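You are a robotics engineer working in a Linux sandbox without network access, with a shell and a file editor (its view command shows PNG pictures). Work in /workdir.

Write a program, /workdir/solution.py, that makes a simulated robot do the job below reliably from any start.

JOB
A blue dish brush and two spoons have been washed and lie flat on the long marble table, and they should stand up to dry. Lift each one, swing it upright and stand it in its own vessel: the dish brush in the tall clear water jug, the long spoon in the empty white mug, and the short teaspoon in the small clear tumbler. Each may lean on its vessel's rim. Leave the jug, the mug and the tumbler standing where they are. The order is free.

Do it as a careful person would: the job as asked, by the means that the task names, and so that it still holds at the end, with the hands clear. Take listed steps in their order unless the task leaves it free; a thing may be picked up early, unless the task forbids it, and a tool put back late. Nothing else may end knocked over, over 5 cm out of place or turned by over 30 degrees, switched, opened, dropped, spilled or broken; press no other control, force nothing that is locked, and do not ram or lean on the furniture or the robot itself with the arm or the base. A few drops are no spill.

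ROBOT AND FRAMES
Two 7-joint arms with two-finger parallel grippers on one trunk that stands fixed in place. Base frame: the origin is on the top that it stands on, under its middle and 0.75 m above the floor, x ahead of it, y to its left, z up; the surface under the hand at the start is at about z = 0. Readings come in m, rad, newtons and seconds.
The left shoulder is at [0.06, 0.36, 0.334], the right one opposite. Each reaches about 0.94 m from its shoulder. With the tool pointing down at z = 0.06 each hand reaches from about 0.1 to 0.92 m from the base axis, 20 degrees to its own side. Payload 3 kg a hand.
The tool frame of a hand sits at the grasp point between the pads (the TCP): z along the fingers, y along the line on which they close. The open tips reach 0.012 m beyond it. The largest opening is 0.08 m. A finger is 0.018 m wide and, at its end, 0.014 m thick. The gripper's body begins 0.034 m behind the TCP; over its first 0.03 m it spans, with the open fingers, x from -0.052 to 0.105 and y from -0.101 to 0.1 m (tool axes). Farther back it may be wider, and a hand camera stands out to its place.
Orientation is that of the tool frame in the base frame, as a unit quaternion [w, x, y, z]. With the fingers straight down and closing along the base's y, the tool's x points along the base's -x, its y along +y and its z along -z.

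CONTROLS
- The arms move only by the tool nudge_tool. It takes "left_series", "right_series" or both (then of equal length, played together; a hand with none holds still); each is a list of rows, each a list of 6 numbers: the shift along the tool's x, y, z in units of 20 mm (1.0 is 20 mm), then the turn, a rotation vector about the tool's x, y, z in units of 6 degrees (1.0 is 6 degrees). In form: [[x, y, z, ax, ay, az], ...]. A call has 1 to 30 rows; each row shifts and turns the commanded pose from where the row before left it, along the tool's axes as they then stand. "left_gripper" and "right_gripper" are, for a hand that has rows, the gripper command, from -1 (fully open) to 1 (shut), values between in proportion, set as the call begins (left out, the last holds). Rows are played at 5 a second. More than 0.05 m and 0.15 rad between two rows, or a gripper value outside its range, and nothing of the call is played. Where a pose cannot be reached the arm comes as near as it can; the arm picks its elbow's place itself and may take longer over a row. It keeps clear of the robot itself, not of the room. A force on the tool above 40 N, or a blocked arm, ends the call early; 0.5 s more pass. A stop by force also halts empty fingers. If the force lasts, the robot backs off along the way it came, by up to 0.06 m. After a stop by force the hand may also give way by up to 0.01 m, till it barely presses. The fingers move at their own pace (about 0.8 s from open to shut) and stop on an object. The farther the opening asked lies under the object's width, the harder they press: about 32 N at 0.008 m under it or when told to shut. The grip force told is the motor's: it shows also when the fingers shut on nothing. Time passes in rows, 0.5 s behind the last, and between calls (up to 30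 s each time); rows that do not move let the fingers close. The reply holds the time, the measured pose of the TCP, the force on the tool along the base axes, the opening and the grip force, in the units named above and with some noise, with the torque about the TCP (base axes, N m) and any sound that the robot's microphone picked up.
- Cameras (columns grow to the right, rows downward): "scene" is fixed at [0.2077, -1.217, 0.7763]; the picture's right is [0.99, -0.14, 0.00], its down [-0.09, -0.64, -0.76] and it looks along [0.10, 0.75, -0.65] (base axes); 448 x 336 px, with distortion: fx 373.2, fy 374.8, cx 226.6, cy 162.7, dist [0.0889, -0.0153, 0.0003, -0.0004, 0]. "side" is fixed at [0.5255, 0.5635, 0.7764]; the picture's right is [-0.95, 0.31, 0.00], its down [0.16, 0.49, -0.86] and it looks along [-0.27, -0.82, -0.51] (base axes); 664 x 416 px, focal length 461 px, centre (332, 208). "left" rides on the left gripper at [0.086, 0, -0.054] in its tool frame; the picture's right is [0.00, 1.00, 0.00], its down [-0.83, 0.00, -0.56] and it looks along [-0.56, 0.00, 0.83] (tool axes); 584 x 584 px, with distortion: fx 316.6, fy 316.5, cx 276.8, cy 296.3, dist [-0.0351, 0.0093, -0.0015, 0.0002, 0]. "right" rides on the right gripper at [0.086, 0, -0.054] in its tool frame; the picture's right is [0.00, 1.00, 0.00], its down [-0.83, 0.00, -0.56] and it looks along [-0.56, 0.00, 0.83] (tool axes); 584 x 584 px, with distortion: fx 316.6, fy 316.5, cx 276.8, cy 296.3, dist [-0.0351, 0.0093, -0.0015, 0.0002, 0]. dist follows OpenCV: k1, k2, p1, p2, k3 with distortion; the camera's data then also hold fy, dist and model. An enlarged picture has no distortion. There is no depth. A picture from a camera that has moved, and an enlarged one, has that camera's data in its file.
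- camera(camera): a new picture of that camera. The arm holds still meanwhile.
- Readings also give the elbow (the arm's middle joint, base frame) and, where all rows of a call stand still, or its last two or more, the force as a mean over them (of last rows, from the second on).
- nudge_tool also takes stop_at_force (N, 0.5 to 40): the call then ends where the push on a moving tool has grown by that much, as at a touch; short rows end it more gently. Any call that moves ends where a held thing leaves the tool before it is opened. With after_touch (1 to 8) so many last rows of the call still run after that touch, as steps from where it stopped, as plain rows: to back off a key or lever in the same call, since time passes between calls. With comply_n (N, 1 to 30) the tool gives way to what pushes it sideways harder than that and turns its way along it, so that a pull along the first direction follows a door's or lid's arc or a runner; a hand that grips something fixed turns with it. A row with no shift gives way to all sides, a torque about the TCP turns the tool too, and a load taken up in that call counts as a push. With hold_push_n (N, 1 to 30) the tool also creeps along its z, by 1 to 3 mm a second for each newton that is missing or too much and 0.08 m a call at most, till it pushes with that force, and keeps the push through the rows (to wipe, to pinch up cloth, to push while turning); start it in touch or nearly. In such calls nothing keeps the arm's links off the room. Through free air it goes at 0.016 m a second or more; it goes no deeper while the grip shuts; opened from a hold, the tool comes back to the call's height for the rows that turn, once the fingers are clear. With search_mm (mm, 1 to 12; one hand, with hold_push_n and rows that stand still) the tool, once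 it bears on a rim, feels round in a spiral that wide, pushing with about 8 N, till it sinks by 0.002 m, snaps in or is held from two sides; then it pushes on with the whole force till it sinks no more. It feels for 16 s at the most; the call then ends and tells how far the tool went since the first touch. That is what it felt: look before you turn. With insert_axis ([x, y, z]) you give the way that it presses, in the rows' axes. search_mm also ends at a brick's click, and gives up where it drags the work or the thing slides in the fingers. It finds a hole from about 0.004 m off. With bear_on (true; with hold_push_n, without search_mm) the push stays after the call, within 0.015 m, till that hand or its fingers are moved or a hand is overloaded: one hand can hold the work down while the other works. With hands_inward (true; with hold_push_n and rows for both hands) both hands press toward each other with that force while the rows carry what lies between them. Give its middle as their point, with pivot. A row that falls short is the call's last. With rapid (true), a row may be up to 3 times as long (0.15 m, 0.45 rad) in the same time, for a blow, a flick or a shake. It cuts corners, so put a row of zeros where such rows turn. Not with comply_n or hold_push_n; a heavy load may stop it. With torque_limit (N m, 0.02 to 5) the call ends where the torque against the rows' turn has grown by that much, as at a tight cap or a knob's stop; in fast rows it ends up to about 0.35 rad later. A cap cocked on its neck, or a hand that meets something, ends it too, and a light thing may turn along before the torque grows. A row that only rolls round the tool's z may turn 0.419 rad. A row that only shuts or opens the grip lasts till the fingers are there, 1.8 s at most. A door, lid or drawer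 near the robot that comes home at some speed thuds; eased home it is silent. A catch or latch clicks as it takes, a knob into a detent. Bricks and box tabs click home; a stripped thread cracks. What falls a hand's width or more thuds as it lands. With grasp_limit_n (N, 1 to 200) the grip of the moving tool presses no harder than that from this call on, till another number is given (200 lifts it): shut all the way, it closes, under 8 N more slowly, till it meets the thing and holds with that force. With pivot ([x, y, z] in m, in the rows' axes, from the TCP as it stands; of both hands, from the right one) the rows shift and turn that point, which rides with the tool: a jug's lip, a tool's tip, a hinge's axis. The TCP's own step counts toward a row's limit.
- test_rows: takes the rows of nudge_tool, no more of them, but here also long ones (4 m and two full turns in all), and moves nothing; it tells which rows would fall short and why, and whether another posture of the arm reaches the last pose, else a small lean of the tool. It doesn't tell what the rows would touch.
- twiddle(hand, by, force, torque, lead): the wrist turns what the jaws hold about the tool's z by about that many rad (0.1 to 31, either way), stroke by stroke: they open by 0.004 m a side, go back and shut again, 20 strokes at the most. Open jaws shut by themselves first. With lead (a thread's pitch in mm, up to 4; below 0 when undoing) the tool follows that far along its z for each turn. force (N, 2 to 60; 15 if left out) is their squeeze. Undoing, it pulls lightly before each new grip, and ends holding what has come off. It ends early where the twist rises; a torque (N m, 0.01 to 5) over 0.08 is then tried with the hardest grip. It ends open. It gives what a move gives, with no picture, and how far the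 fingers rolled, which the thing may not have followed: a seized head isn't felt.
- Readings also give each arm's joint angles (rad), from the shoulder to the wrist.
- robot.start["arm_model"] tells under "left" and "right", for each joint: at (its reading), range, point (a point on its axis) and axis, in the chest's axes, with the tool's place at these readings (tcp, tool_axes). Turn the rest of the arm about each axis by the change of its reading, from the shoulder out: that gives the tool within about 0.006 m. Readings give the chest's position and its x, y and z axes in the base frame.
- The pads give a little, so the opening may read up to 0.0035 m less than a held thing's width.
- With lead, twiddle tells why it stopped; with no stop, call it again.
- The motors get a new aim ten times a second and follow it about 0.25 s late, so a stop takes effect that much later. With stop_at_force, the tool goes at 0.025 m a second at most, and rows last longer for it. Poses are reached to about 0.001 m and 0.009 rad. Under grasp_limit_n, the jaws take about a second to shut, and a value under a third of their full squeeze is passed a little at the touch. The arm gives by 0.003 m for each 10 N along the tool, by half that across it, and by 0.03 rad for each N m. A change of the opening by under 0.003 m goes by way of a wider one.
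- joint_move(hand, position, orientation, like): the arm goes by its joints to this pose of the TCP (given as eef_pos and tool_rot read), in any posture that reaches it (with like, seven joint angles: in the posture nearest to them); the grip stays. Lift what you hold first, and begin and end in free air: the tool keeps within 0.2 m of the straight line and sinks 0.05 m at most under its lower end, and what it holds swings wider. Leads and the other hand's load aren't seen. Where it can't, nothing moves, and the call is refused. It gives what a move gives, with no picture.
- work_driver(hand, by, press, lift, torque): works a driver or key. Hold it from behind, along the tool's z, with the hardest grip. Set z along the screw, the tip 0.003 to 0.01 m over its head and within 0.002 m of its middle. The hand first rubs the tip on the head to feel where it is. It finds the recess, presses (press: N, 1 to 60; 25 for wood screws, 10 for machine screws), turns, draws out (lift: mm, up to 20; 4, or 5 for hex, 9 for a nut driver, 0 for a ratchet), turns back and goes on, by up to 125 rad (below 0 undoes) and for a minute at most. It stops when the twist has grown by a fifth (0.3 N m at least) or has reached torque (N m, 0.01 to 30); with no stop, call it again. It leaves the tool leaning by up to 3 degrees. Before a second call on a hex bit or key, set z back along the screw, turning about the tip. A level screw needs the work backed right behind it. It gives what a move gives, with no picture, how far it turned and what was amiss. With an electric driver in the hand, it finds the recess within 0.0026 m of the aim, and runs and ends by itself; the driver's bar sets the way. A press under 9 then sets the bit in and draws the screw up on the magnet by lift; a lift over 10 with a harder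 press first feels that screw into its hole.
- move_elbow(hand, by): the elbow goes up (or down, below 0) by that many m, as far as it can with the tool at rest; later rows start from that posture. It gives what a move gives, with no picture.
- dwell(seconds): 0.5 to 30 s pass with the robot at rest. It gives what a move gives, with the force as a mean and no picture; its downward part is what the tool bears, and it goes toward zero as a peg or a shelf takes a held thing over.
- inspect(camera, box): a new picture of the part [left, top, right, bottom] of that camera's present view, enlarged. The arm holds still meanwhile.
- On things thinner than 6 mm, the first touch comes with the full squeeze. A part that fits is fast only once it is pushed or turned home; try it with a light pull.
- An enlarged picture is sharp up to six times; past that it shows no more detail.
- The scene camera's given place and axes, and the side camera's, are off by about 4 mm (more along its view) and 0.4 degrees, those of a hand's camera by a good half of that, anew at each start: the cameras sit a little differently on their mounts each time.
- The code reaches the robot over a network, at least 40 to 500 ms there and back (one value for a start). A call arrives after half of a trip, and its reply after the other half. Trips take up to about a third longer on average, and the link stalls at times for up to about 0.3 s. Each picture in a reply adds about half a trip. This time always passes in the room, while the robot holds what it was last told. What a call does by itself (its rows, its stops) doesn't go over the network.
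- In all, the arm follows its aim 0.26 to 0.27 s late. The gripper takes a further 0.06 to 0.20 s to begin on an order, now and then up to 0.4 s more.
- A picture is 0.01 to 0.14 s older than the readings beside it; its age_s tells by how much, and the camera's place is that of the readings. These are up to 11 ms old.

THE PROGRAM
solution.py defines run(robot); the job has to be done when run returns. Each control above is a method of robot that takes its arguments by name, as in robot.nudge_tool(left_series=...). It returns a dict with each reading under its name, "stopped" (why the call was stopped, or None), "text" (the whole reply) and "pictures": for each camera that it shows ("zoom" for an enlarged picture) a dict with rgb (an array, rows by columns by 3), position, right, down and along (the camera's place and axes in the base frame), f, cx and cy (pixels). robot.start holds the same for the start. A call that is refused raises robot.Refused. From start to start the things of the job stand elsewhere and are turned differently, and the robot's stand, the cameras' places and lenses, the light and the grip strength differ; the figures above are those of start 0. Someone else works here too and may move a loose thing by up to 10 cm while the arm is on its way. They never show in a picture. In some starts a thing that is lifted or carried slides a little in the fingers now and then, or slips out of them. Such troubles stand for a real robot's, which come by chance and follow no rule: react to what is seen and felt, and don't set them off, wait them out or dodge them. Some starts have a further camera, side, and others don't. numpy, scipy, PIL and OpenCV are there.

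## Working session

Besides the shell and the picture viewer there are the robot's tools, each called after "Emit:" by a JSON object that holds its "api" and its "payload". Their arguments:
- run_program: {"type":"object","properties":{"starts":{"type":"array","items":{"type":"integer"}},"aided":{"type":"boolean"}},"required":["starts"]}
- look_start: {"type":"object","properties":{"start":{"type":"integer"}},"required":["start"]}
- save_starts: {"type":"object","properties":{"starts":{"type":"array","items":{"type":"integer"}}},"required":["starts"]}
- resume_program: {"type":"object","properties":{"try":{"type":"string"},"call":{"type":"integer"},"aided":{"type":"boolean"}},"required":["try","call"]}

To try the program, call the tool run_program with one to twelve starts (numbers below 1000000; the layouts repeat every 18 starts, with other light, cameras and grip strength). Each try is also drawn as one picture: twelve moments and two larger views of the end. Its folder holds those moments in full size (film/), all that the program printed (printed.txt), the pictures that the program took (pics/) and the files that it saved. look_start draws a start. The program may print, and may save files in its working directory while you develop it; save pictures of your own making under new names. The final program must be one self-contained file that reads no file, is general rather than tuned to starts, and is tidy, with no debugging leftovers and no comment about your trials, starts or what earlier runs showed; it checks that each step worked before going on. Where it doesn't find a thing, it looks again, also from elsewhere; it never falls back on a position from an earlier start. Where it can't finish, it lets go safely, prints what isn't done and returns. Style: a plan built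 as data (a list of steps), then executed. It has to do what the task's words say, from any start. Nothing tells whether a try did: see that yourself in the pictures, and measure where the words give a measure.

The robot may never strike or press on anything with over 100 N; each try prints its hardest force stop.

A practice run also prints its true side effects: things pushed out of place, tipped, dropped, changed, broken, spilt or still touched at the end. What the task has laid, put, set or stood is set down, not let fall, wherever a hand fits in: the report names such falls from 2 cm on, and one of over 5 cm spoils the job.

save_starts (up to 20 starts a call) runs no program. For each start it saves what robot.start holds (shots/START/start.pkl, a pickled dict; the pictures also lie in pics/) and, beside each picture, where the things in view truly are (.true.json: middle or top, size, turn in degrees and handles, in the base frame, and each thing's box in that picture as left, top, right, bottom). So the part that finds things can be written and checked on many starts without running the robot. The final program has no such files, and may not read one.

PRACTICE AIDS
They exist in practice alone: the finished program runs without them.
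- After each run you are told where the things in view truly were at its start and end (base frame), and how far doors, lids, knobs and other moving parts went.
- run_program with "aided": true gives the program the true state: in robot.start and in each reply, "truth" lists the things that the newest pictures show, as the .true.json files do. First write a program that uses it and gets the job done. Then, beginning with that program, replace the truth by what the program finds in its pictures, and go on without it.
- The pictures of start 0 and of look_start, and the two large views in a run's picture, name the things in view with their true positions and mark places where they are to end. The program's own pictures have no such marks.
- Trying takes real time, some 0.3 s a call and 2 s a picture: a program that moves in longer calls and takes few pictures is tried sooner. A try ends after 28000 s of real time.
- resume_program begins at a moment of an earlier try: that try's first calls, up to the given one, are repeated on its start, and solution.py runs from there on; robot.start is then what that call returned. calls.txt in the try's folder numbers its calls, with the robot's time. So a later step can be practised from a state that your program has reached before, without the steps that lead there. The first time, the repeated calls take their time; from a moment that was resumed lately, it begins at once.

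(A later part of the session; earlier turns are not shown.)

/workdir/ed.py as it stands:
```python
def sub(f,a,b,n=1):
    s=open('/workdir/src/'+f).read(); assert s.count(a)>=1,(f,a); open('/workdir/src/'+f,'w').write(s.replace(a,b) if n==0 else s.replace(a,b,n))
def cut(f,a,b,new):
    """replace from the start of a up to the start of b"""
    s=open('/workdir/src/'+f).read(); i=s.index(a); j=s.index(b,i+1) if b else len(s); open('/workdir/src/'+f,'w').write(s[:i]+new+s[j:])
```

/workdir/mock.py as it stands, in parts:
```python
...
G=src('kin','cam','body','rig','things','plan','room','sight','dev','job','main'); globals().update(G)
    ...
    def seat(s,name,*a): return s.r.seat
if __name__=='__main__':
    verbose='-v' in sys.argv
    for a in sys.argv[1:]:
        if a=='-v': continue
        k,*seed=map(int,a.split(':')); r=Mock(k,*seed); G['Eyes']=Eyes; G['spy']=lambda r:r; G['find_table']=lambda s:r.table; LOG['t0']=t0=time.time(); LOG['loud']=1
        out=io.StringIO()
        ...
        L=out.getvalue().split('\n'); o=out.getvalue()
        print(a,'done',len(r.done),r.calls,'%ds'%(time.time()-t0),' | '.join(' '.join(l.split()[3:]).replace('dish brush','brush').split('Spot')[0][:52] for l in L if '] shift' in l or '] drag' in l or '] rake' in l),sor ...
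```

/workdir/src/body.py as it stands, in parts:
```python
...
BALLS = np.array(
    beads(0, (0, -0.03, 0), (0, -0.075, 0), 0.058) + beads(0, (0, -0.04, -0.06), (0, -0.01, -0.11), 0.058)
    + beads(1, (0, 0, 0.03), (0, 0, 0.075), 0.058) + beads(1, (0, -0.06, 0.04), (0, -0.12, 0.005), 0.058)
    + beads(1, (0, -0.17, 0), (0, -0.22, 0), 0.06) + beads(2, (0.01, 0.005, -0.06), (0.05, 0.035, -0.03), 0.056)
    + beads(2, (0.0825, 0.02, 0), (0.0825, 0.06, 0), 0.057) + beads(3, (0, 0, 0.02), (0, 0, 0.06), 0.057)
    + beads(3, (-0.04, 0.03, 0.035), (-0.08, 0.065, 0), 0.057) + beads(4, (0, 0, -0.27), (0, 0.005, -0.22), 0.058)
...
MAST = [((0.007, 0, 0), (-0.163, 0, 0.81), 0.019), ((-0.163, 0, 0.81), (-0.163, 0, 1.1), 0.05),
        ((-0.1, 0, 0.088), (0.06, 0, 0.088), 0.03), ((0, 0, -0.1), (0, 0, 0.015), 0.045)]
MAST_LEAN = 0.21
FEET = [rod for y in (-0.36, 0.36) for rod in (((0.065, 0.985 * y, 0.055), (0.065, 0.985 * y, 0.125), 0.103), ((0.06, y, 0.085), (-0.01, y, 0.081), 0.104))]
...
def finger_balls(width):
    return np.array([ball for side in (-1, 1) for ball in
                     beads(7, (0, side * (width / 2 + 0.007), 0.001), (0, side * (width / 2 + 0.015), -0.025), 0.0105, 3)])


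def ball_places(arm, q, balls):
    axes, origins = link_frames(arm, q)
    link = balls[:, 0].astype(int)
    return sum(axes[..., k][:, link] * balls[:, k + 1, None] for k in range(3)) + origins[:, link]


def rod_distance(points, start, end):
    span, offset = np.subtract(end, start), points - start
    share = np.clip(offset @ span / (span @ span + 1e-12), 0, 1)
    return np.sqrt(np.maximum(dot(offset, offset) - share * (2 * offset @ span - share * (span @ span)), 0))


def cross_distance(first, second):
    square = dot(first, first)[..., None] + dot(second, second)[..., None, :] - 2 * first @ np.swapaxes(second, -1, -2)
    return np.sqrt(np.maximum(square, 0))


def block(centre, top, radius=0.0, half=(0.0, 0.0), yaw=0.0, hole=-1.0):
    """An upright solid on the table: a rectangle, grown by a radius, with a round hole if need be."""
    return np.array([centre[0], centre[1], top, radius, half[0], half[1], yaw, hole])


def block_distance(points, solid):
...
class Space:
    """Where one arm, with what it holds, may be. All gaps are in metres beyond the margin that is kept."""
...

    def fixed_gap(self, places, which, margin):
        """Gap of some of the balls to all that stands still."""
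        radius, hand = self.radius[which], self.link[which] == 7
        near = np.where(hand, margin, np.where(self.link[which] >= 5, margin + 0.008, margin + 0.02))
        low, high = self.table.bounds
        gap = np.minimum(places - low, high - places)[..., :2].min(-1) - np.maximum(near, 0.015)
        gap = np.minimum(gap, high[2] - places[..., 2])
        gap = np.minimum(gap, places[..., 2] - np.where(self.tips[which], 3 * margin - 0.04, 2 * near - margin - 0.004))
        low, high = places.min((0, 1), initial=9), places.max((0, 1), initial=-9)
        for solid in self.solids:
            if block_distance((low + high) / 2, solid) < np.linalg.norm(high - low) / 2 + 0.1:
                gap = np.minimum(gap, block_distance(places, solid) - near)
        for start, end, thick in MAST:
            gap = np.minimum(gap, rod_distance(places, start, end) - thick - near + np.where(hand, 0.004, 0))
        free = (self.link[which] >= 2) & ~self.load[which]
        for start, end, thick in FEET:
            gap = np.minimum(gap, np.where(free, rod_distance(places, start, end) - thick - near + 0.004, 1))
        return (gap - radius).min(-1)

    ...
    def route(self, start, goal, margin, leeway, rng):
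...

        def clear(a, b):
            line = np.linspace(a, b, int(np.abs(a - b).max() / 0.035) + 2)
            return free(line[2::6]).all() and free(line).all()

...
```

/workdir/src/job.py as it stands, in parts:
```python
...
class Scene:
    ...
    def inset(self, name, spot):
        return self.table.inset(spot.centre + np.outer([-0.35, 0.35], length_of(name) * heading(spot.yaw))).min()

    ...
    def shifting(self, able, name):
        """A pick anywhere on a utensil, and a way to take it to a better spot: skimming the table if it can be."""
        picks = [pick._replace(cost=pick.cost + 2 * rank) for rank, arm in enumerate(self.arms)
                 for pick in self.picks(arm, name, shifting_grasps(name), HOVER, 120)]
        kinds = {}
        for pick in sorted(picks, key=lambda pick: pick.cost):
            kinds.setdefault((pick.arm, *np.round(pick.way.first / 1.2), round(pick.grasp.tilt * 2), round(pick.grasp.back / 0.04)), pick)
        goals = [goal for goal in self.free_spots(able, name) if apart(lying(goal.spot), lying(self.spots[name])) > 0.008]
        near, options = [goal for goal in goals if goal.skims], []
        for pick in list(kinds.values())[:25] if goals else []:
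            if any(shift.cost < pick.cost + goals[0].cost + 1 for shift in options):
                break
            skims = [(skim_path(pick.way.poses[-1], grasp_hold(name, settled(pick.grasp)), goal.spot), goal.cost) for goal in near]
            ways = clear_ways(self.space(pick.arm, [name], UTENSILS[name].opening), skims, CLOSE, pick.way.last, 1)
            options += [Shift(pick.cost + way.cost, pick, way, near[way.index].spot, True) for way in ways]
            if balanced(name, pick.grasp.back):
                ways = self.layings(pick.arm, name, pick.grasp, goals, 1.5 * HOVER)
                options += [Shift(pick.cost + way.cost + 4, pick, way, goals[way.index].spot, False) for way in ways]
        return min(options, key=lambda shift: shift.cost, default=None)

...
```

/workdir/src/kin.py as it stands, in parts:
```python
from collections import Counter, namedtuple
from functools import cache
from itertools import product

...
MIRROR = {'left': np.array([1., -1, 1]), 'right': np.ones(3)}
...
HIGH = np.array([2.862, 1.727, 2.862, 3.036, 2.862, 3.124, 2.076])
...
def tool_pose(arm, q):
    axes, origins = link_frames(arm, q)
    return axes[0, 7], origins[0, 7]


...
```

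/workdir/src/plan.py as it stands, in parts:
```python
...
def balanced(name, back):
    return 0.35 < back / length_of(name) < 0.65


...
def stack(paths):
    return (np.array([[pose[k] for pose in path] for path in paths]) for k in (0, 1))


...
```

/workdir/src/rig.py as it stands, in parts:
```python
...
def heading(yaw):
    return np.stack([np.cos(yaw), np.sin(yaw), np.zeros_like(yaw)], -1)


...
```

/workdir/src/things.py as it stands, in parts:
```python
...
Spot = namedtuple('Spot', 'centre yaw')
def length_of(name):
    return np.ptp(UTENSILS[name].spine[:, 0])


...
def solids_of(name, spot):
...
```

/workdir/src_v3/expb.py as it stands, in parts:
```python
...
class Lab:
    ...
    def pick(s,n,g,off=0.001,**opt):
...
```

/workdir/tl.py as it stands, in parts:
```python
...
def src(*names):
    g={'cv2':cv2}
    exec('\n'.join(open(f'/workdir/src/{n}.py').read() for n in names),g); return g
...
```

```bash
cd /workdir; python3 rl.py 028_start42 140 148 "water jug" -q | cut -c1-210; python3 rl.py 028_start51 151 157 "water jug" -q | cut -c1-210
```

```text
140 nudge_ r rows 1 g None f None t 266.9 p [ 0.587 -0.606  0.137] w 0.0088 ff 36.7 F [-0.3, -0.2, -0.6] q [-1.82, 1.1, 1.27, 2.29, -2.27, 0.66, 1.4]
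       water jug [0.55, -0.779, 0.105] yaw -155.0 tilt 0 {'foot_top_z': [0.0, 0.21]}
141 nudge_ r rows 8 g None f 3 t 269.3 p [ 0.618 -0.584  0.132] w 0.0088 ff 36.8 F [0.2, 0.8, 0.2] q [-1.59, 0.98, 1.25, 2.22, -2.02, 0.89, 1.24]
       water jug [0.55, -0.779, 0.105] yaw -155.0 tilt 0 {'foot_top_z': [0.0, 0.21]}
142 nudge_ r rows 3 g 0.10000000000000009 f None t 271.1 p [ 0.618 -0.583  0.132] w 0.036 ff 0.0 F [-0.6, -0.3, -0.1] q [-1.59, 0.97, 1.25, 2.22, -2.02, 0.89, 1.24]
       water jug [0.55, -0.779, 0.105] yaw -155.0 tilt 0 {'foot_top_z': [0.0, 0.21]}
143 nudge_ r rows 6 g None f None t 273.1 p [ 0.591 -0.559  0.2  ] w 0.036 ff 0.1 F [0.0, -0.2, 0.6] q [-1.76, 0.85, 1.46, 2.36, -1.86, 0.9, 1.21]
       water jug [0.55, -0.779, 0.105] yaw -155.0 tilt 0 {'foot_top_z': [0.0, 0.21]}
144 camera r 
       water jug [0.55, -0.779, 0.105] yaw -155.0 tilt 0 {'foot_top_z': [0.0, 0.21]}
145 nudge_ r rows 3 g -0.1499999999999999 f None t 291.1 p [ 0.592 -0.559  0.2  ] w 0.046 ff 0.1 F [-0.2, -0.7, -0.3] q [-1.75, 0.85, 1.46, 2.36, -1.86, 0.9, 1.21]
       water jug [0.55, -0.779, 0.105] yaw -155.0 tilt 0 {'foot_top_z': [0.0, 0.21]}
146 joint_ r t 293.8 p [ 0.523 -0.836  0.236] w 0.046 ff 0.0 F [-0.8, -0.7, 0.0] q [-1.94, 0.73, 1.21, 2.07, -1.95, 0.6, 1.34]
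       water jug [0.541, -1.033, -0.268] yaw -168.0 tilt 138 {'foot_top_z': [-0.395, -0.141]}
147 joint_ r t 295.5 p [ 0.387 -0.905  0.241] w 0.046 ff 0.1 F [0.6, -0.1, 0.2] q [-2.13, 0.54, 1.03, 2.1, -1.95, 0.21, 1.57] heard=crash
       water jug [7.65, -5.506, -60.732] yaw -176.0 tilt 72 {'foot_top_z': [-60.86, -60.604]}
148 joint_ r t 297.2 p [ 0.33  -0.738  0.102] w 0.046 ff 0.0 F [1.0, 0.1, -0.7] q [-1.85, 0.39, 0.67, 2.41, -2.2, 0.04, 1.47]
       water jug [7.65, -5.506, -60.732] yaw -176.0 tilt 72 {'foot_top_z': [-60.86, -60.604]}
151 nudge_ r rows 6 g None f None t 261.6 p [ 0.561 -0.431  0.205] w 0.0359 ff 0.2 F [-0.4, -0.6, 1.2] q [1.36, -0.76, -1.64, 2.45, -0.74, 0.59, -0.58]
       water jug [0.495, -0.691, 0.105] yaw 19.0 tilt 0 {'foot_top_z': [0.0, 0.21]}
152 camera r 
       water jug [0.495, -0.691, 0.105] yaw 19.0 tilt 0 {'foot_top_z': [0.0, 0.21]}
153 nudge_ r rows 3 g -0.1499999999999999 f None t 270.2 p [ 0.561 -0.431  0.205] w 0.0457 ff 0.0 F [0.6, -0.2, -0.1] q [1.36, -0.76, -1.64, 2.45, -0.74, 0.59, -0.58]
       water jug [0.495, -0.691, 0.105] yaw 19.0 tilt 0 {'foot_top_z': [0.0, 0.21]}
154 joint_ r t 272.7 p [ 0.535 -0.57   0.253] w 0.0457 ff 0.0 F [0.0, 0.1, -0.4] q [0.95, -0.58, -1.48, 2.5, -0.97, 0.42, -0.55]
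       water jug [0.5, -0.688, 0.105] yaw 19.0 tilt 0 {'foot_top_z': [0.0, 0.21]}
155 joint_ r t 274.2 p [ 0.472 -0.666  0.275] w 0.0457 ff 0.0 F [0.2, 0.2, 0.1] q [0.54, -0.43, -1.31, 2.55, -1.24, 0.27, -0.49]
       water jug [0.577, -0.647, 0.105] yaw 17.0 tilt 0 {'foot_top_z': [0.0, 0.21]}
156 joint_ r t 275.7 p [ 0.39  -0.723  0.26 ] w 0.0457 ff 0.0 F [-0.1, 0.0, -0.4] q [0.2, -0.34, -1.21, 2.59, -1.58, 0.17, -0.39]
       water jug [0.577, -0.647, 0.105] yaw 17.0 tilt 0 {'foot_top_z': [0.0, 0.21]}
157 joint_ r t 277.3 p [ 0.299 -0.742  0.214] w 0.0457 ff 0.1 F [0.2, -0.1, -0.3] q [-0.23, -0.16, -1.01, 2.63, -1.82, 0.01, -0.32]
       water jug [0.577, -0.647, 0.105] yaw 17.0 tilt 0 {'foot_top_z': [0.0, 0.21]}
```

```bash
cd /workdir; cat > an34.py <<'EOF'
from tl import *
globals().update(src('kin','cam','body','rig','things'))
L={}
for l in open('runs/028_start42/log.jsonl'):
    e=json.loads(l)
    if 'reply' in e: L[e['n']]=e
q0=np.array(L[145]['reply']['right_joint angles']); q1=np.array(L[146]['reply']['right_joint angles']); print(L[146]['kw']['like'])
a=np.radians(-155); c=np.array([0.55,-0.779,0])-heading(a)*0.025
S=solids_of('water jug',Spot(c,a)); B=np.vstack([BALLS,finger_balls(0.046)])
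for q in np.linspace(q0,q1,9):
    P=ball_places('right',q,B)[0]; d=np.min([block_distance(P,s) for s in S],0)-B[:,4]; i=d.argmin(); print(tool_pose('right',q)[1],tool_pose('right',q)[0][:,2],'gap %.3f'%d[i],B[i],P[i])
EOF
python3 an34.py; ls runs/028_start42/film | head -20; grep -n "" runs/028_start42/calls.txt | sed -n 144,148p | cut -c1-200
```

```text
[-1.9630943100636542, 0.7753776898630363, 1.2486117940689816, 2.0768825515744034, -1.9621915985605953, 0.6411955253575359, 1.3148334624843012]
[ 0.591 -0.559  0.199] [ 0.441 -0.414 -0.797] gap 0.091 [ 7.     0.    -0.082 -0.052  0.022] [ 0.537 -0.61   0.261]
[ 0.591 -0.593  0.201] [ 0.438 -0.436 -0.786] gap 0.067 [ 7.     0.    -0.082 -0.052  0.022] [ 0.533 -0.642  0.262]
[ 0.589 -0.628  0.204] [ 0.435 -0.459 -0.775] gap 0.044 [ 7.     0.    -0.03   0.001  0.011] [ 0.575 -0.653  0.21 ]
[ 0.584 -0.663  0.208] [ 0.43  -0.484 -0.762] gap 0.010 [ 7.     0.    -0.03   0.001  0.011] [ 0.568 -0.688  0.213]
[ 0.576 -0.698  0.212] [ 0.424 -0.509 -0.749] gap -0.003 [ 7.     0.    -0.03   0.001  0.011] [ 0.559 -0.722  0.217]
[ 0.567 -0.733  0.217] [ 0.417 -0.536 -0.734] gap -0.011 [7.    0.    0.03  0.001 0.011] [ 0.586 -0.711  0.21 ]
[ 0.554 -0.768  0.222] [ 0.409 -0.564 -0.718] gap 0.007 [ 7.     0.    -0.03   0.001  0.011] [ 0.535 -0.79   0.227]
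[ 0.539 -0.802  0.229] [ 0.398 -0.592 -0.701] gap 0.018 [ 7.     0.    -0.03   0.001  0.011] [ 0.519 -0.824  0.233]
[ 0.522 -0.836  0.236] [ 0.386 -0.62  -0.683] gap 0.009 [7.    0.    0.03  0.001 0.011] [ 0.545 -0.817  0.23 ]
00_0s.png
01_24s.png
02_51s.png
03_77s.png
04_95s.png
05_122s.png
06_156s.png
07_198s.png
08_234s.png
09_308s.png
10_362s.png
11_445s.png
144:144 273.4 s camera
145:145 291.1 s nudge_tool
146:146 293.8 s joint_move
147:147 295.5 s joint_move
148:148 297.2 s joint_move
```

```bash
cd /workdir
cat > /tmp/e.py <<'EOF'
from ed import *
cut('body.py',"    def fixed_gap(self","        def clear(a, b):",'''    def fixed_gaps(self, places, which, margin):
        """Gaps of some of the balls to each of the things that stand still."""
        places, radius, link, load = places[:, which[self.link >= self.link[-places.shape[1]]]], self.radius[which], self.link[which], self.load[which]
        near = margin + np.where(link == 7, 0, np.where(link >= 5, 0.008, 0.02))
        low, high = self.table.bounds
        yield (np.minimum(places - low, high - places)[..., :2].min(-1) - np.maximum(near, 0.015) - radius).min(-1)
        yield (high[2] - places[..., 2] - radius).min(-1)
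        yield (places[..., 2] - np.where(self.tips[which], 3 * margin - 0.04, 2 * near - margin - 0.004) - radius).min(-1)
        low, high = places.min((0, 1), initial=9), places.max((0, 1), initial=-9)
        for solid in self.solids:
            close = block_distance((low + high) / 2, solid) < np.linalg.norm(high - low) / 2 + 0.1
            yield (block_distance(places, solid) - near - radius).min(-1) if close else np.ones(len(places))
        for start, end, thick in MAST:
            yield (rod_distance(places, start, end) - thick - near - radius + 0.004 * (link == 7)).min(-1)
        for start, end, thick in FEET:
            yield (rod_distance(places, start, end) - thick - near - radius + 0.004 + 0.032 * load + (link < 2)).min(-1)

    def hand_gap(self, rot, pos, margin):
        which = self.link == 7
        return reduce(np.minimum, self.fixed_gaps(self.balls[which, 1:4] @ np.swapaxes(rot, 1, 2) + pos[:, None], which, margin))

    def gaps(self, places, margin):
        """Gaps of the arm, and apart from those of its load, to each thing and to the robot itself."""
        gaps = [gap for which in ((self.link >= 1) & ~self.load, self.load) if which.any() for gap in self.fixed_gaps(places[:, which], which, margin)]
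        for first, second, keep in ((self.link <= 1, self.link >= 5, 0.03), ((self.link >= 2) & (self.link <= 4), self.link == 7, 0.012)):
            apart = cross_distance(places[:, first], places[:, second]) - self.radius[first, None] - self.radius[second]
            gaps.append(apart.min((1, 2)) - keep)
        gaps.append((cross_distance(places, self.other) - self.radius[:, None] - BALLS[:, 4]).min((1, 2)) - 0.035)
        x, y, z = places[:, self.link <= 5].T
        before_mast, own_side = self.table.facing * (x + MAST_LEAN * z), -MIRROR[self.arm][1] * y
        return np.stack([*gaps, np.maximum(before_mast, own_side).min(0) + 0.02], -1)

    def gap(self, q, margin):
        return self.gaps(ball_places(self.arm, q, self.balls), margin).min(-1)

    def care(self, places, ceiling):
        """What is wished for: a wide berth round the vessels, which may have been moved; a load low and over open table."""
        solids = np.array(self.solids)
        wishes = [(block_distance(places, solid + block((0, 0), 0, 0.09)) - self.radius).min(-1) - 0.02 for solid in solids[solids[:, 4:6].max(1) == 0]]
        if self.load.any():
            middle, hand = places[:, self.load].mean(1), places[:, self.tips & ~self.load].mean(1)
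            wishes += [block_distance(middle * [1, 1, 0], solid) - 0.06 for solid in solids[solids[:, 4:6].min(1) > 0]]
            wishes += [hand[:, 2] - middle[:, 2] + 0.02, ceiling - places[:, self.load, 2].min(1), self.table.inset(middle) - 0.1]
        return np.reshape(wishes, (-1, len(places))).T

    def route(self, start, goal, margin, leeway, rng):
        """Joint-space corners from start to goal, or None. What is asked of the way shrinks toward an end that lacks it."""
        ends = np.array([start, goal])
        at_ends = ball_places(self.arm, ends, self.balls)
        ceiling = at_ends[:, self.load, 2].min(1, initial=1).max() + 0.07

        def gaps(places):
            return np.c_[self.gaps(places, margin), self.care(places, ceiling) + leeway]

        lack = np.minimum(gaps(at_ends) - 0.004, 0)

        def free(q):
            places = ball_places(self.arm, q, self.balls)
            closeness = np.clip(1.25 - np.linalg.norm(places[:, None] - at_ends, axis=-1).max(-1, keepdims=True) / (0.1 + 3 * np.abs(lack)), 0, 1)
            return (gaps(places) >= (lack * closeness).min(1)).all(1)

''')
sub('body.py',"places, radius, link, load = places[:, which[self.link >= self.link[-places.shape[1]]]], self.radius[which]","radius, link, load = self.radius[which]")
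sub('kin.py',"import cache\n","import cache, reduce\n")
sub('body.py',"            return free(line[2::6]).all() and free(line).all()","            return free(line[1::6]).all() and free(line).all()")
sub('job.py',"            if balanced(name, pick.grasp.back):\n","            if 0.38 < pick.grasp.back / length_of(name) < 0.5 and abs(pick.grasp.skew) < 0.3:\n")
sub('job.py',"way.cost + 4, pick","way.cost + 6, pick")
EOF
python3 /tmp/e.py; sed -i "s/print(a,'done'/print(a,G.get('RT'),'done'/" mock.py; python3 - <<'EOF'
s=open('/workdir/mock.py').read()
s=s.replace("if __name__=='__main__':\n","""_route=Space.route
def route(s,a,b,m,l,rng):
    t=time.time(); r=_route(s,a,b,m,l,rng); G['RT'].append(('+' if r else '-')+{0:'a',0.06:'b'}.get(l,'c')+('%d'%(time.time()-t) if time.time()-t>3 else '')); return r
Space.route=route
if __name__=='__main__':
""").replace("k,*seed=map(int,a.split(':'));","G['RT']=[]; k,*seed=map(int,a.split(':'));").replace("print(a,G.get('RT'),","print(a,''.join(G['RT']).replace('+a+','++').replace('+a+','++'),")
open('/workdir/mock.py','w').write(s)
EOF
(timeout 570 python3 mock.py 0 3 6 10 12 > /tmp/m1.txt & timeout 570 python3 mock.py 15 9 11 7 8 > /tmp/m2.txt; wait); cat /tmp/m1.txt /tmp/m2.txt | cut -c1-480
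```

```text
0 ++++++++++++++++a-a5+b+++a3 done 3 {'j': 95, 'c': 36, 'n': 75} 86s left teaspoon (0.62, 0.056, 0.349, 1.0, 0.0) skim  | left spoon (0.12, 0.076, -0.0, -1.0, 0.0) skim  | right brush (0.52, 0.139, -0.0, -1.0, 0.0) skim  [] 
3 +++++++++a5++++++a-a+b3+++a done 3 {'j': 98, 'c': 33, 'n': 67} 100s right teaspoon (0.45, 0.067, 0.175, 1.0, 0.0) HIGH  | left brush (0.2, 0.119, 0.0, 1.0, 0.0) HIGH  ['SETBACK the teaspoon is better left till there is more room'] 
6 ++++++++++++++a-a5+b+++a done 3 {'j': 78, 'c': 36, 'n': 75} 59s right teaspoon (1.77, 0.042, 0.873, 1.0, 0.0) skim  | left spoon (0.2, 0.091, -0.0, -1.0, 0.0) skim  | right brush (0.45, 0.119, 0.175, -1.0, 0.0) skim  [] 
10 ++++++++++++a-a3+b4++a-a3-b6+c+++a-a-b5+c done 3 {'j': 120, 'c': 42, 'n': 95} 152s right brush (2.605, 0.015, 0.785, 1.0, 0.0) skim  | left teaspoon (0.37, 0.056, -0.175, 1.0, 0.0) HIGH  | left teaspoon (1.37, 0.056, 0.873, 1.0, 0.0) skim  | left spoon (2.73, 0.011, -0.175, 1.0, -0.209) skim  | left spoon (2.605, 0.011, 0.785, 1.0, 0.0) skim  ['SETBACK the spoon is better left till there is more room', 'SETBACK the teaspoon is better left till there is more room'] 
12 ++++++++++++++++a-a5+b+++a done 3 {'j': 80, 'c': 36, 'n': 74} 56s left teaspoon 5.1806 [-0.129 -0.21 0.033] [ 0.498 0. | right spoon (1.73, 0.011, 0.175, 1.0, 0.0) skim  | right brush (0.2, 0.119, -0.0, -1.0, 0.0) skim  [] 
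15 ++++++++++++++++a-a12+b++++a3 done 3 {'j': 93, 'c': 39, 'n': 84} 82s left teaspoon (0.12, 0.056, 0.0, 1.0, 0.0) skim  | left spoon (0.12, 0.076, -0.0, -1.0, 0.0) skim  | right brush (2.77, 0.139, -0.175, 1.0, 0.419) skim  | right brush (1.645, 0.074, 0.785, 1.0, 0.0) skim  [] 
9 +++++++++++++++++++++a done 3 {'j': 115, 'c': 45, 'n': 102} 106s left teaspoon 4.6466 [0.006 0.497 0.036] [ 0.798 -0. | left spoon (0.945, 0.076, 0.576, 1.0, 0.0) skim  | left teaspoon (2.645, 0.078, -0.785, -1.0, -0.209) s | left teaspoon (2.645, 0.078, -0.785, -1.0, 0.209) sk | left teaspoon (0.37, 0.056, 0.175, -1.0, 0.0) skim  | left brush (0.37, 0.099, 0.175, 1.0, 0.0) skim  ['SETBACK the teaspoon is better left till there is more room'] 
11 +++++++++++++a5+a-a10+b+++a done 3 {'j': 104, 'c': 33, 'n': 66} 66s right spoon (0.2, 0.091, 0.0, 1.0, 0.0) HIGH  | left brush (0.62, 0.099, 0.349, 1.0, 0.0) skim  [] 
7 +++++++++++++++++++a done 3 {'j': 70, 'c': 33, 'n': 64} 48s left spoon 2.4922 [-0.017 -0.187 0.049] [-0.249 -0.5 | right brush (1.645, 0.074, 0.785, 1.0, 0.0) skim  [] 
8 +++++++++++++a-a10+b+++a done 3 {'j': 74, 'c': 33, 'n': 66} 53s left teaspoon (1.42, 0.028, 0.349, 1.0, 0.0) skim  | right brush (0.37, 0.099, -0.175, -1.0, 0.0) skim  [] 
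```

```bash
cd /workdir; ls; wc -l src/*.py
```

```text
an10.py
an11.py
an12.py
an13.py
an14.py
an15.py
an16.py
an17.py
an18.py
an19.py
an20.py
an21.py
an22.py
an23.py
an24.py
an25.py
an26.py
an27.py
an28.py
an29.py
an30.py
an31.py
an32.py
an33.py
an34.py
an4.py
an5.py
an6.py
an7.py
an8.py
an9.py
bound.pkl
bound2.pkl
bound3.pkl
build.sh
data
draw.py
ds.py
ed.py
errs.py
fromlog.py
keep.sh
lay.py
mock.py
nt.sh
pics
rl.py
runs
shots
solution.py
src
src_v1
src_v2
src_v3
start0
tl.py
   192 src/body.py
    33 src/cam.py
    25 src/dev.py
    27 src/exp1.py
    19 src/exp10.py
    13 src/exp11.py
    41 src/exp12.py
    39 src/exp13.py
    16 src/exp2.py
    16 src/exp3.py
    80 src/exp4.py
    18 src/exp5.py
    26 src/exp6.py
    25 src/exp7.py
    46 src/exp8.py
    17 src/exp9.py
    40 src/expb.py
    30 src/expc.py
    51 src/expp.py
    17 src/expu.py
    23 src/eyes_truth.py
   522 src/job.py
   101 src/kin.py
    36 src/main.py
   234 src/plan.py
   138 src/rig.py
    26 src/room.py
   102 src/sight.py
    60 src/things.py
  2013 total
```

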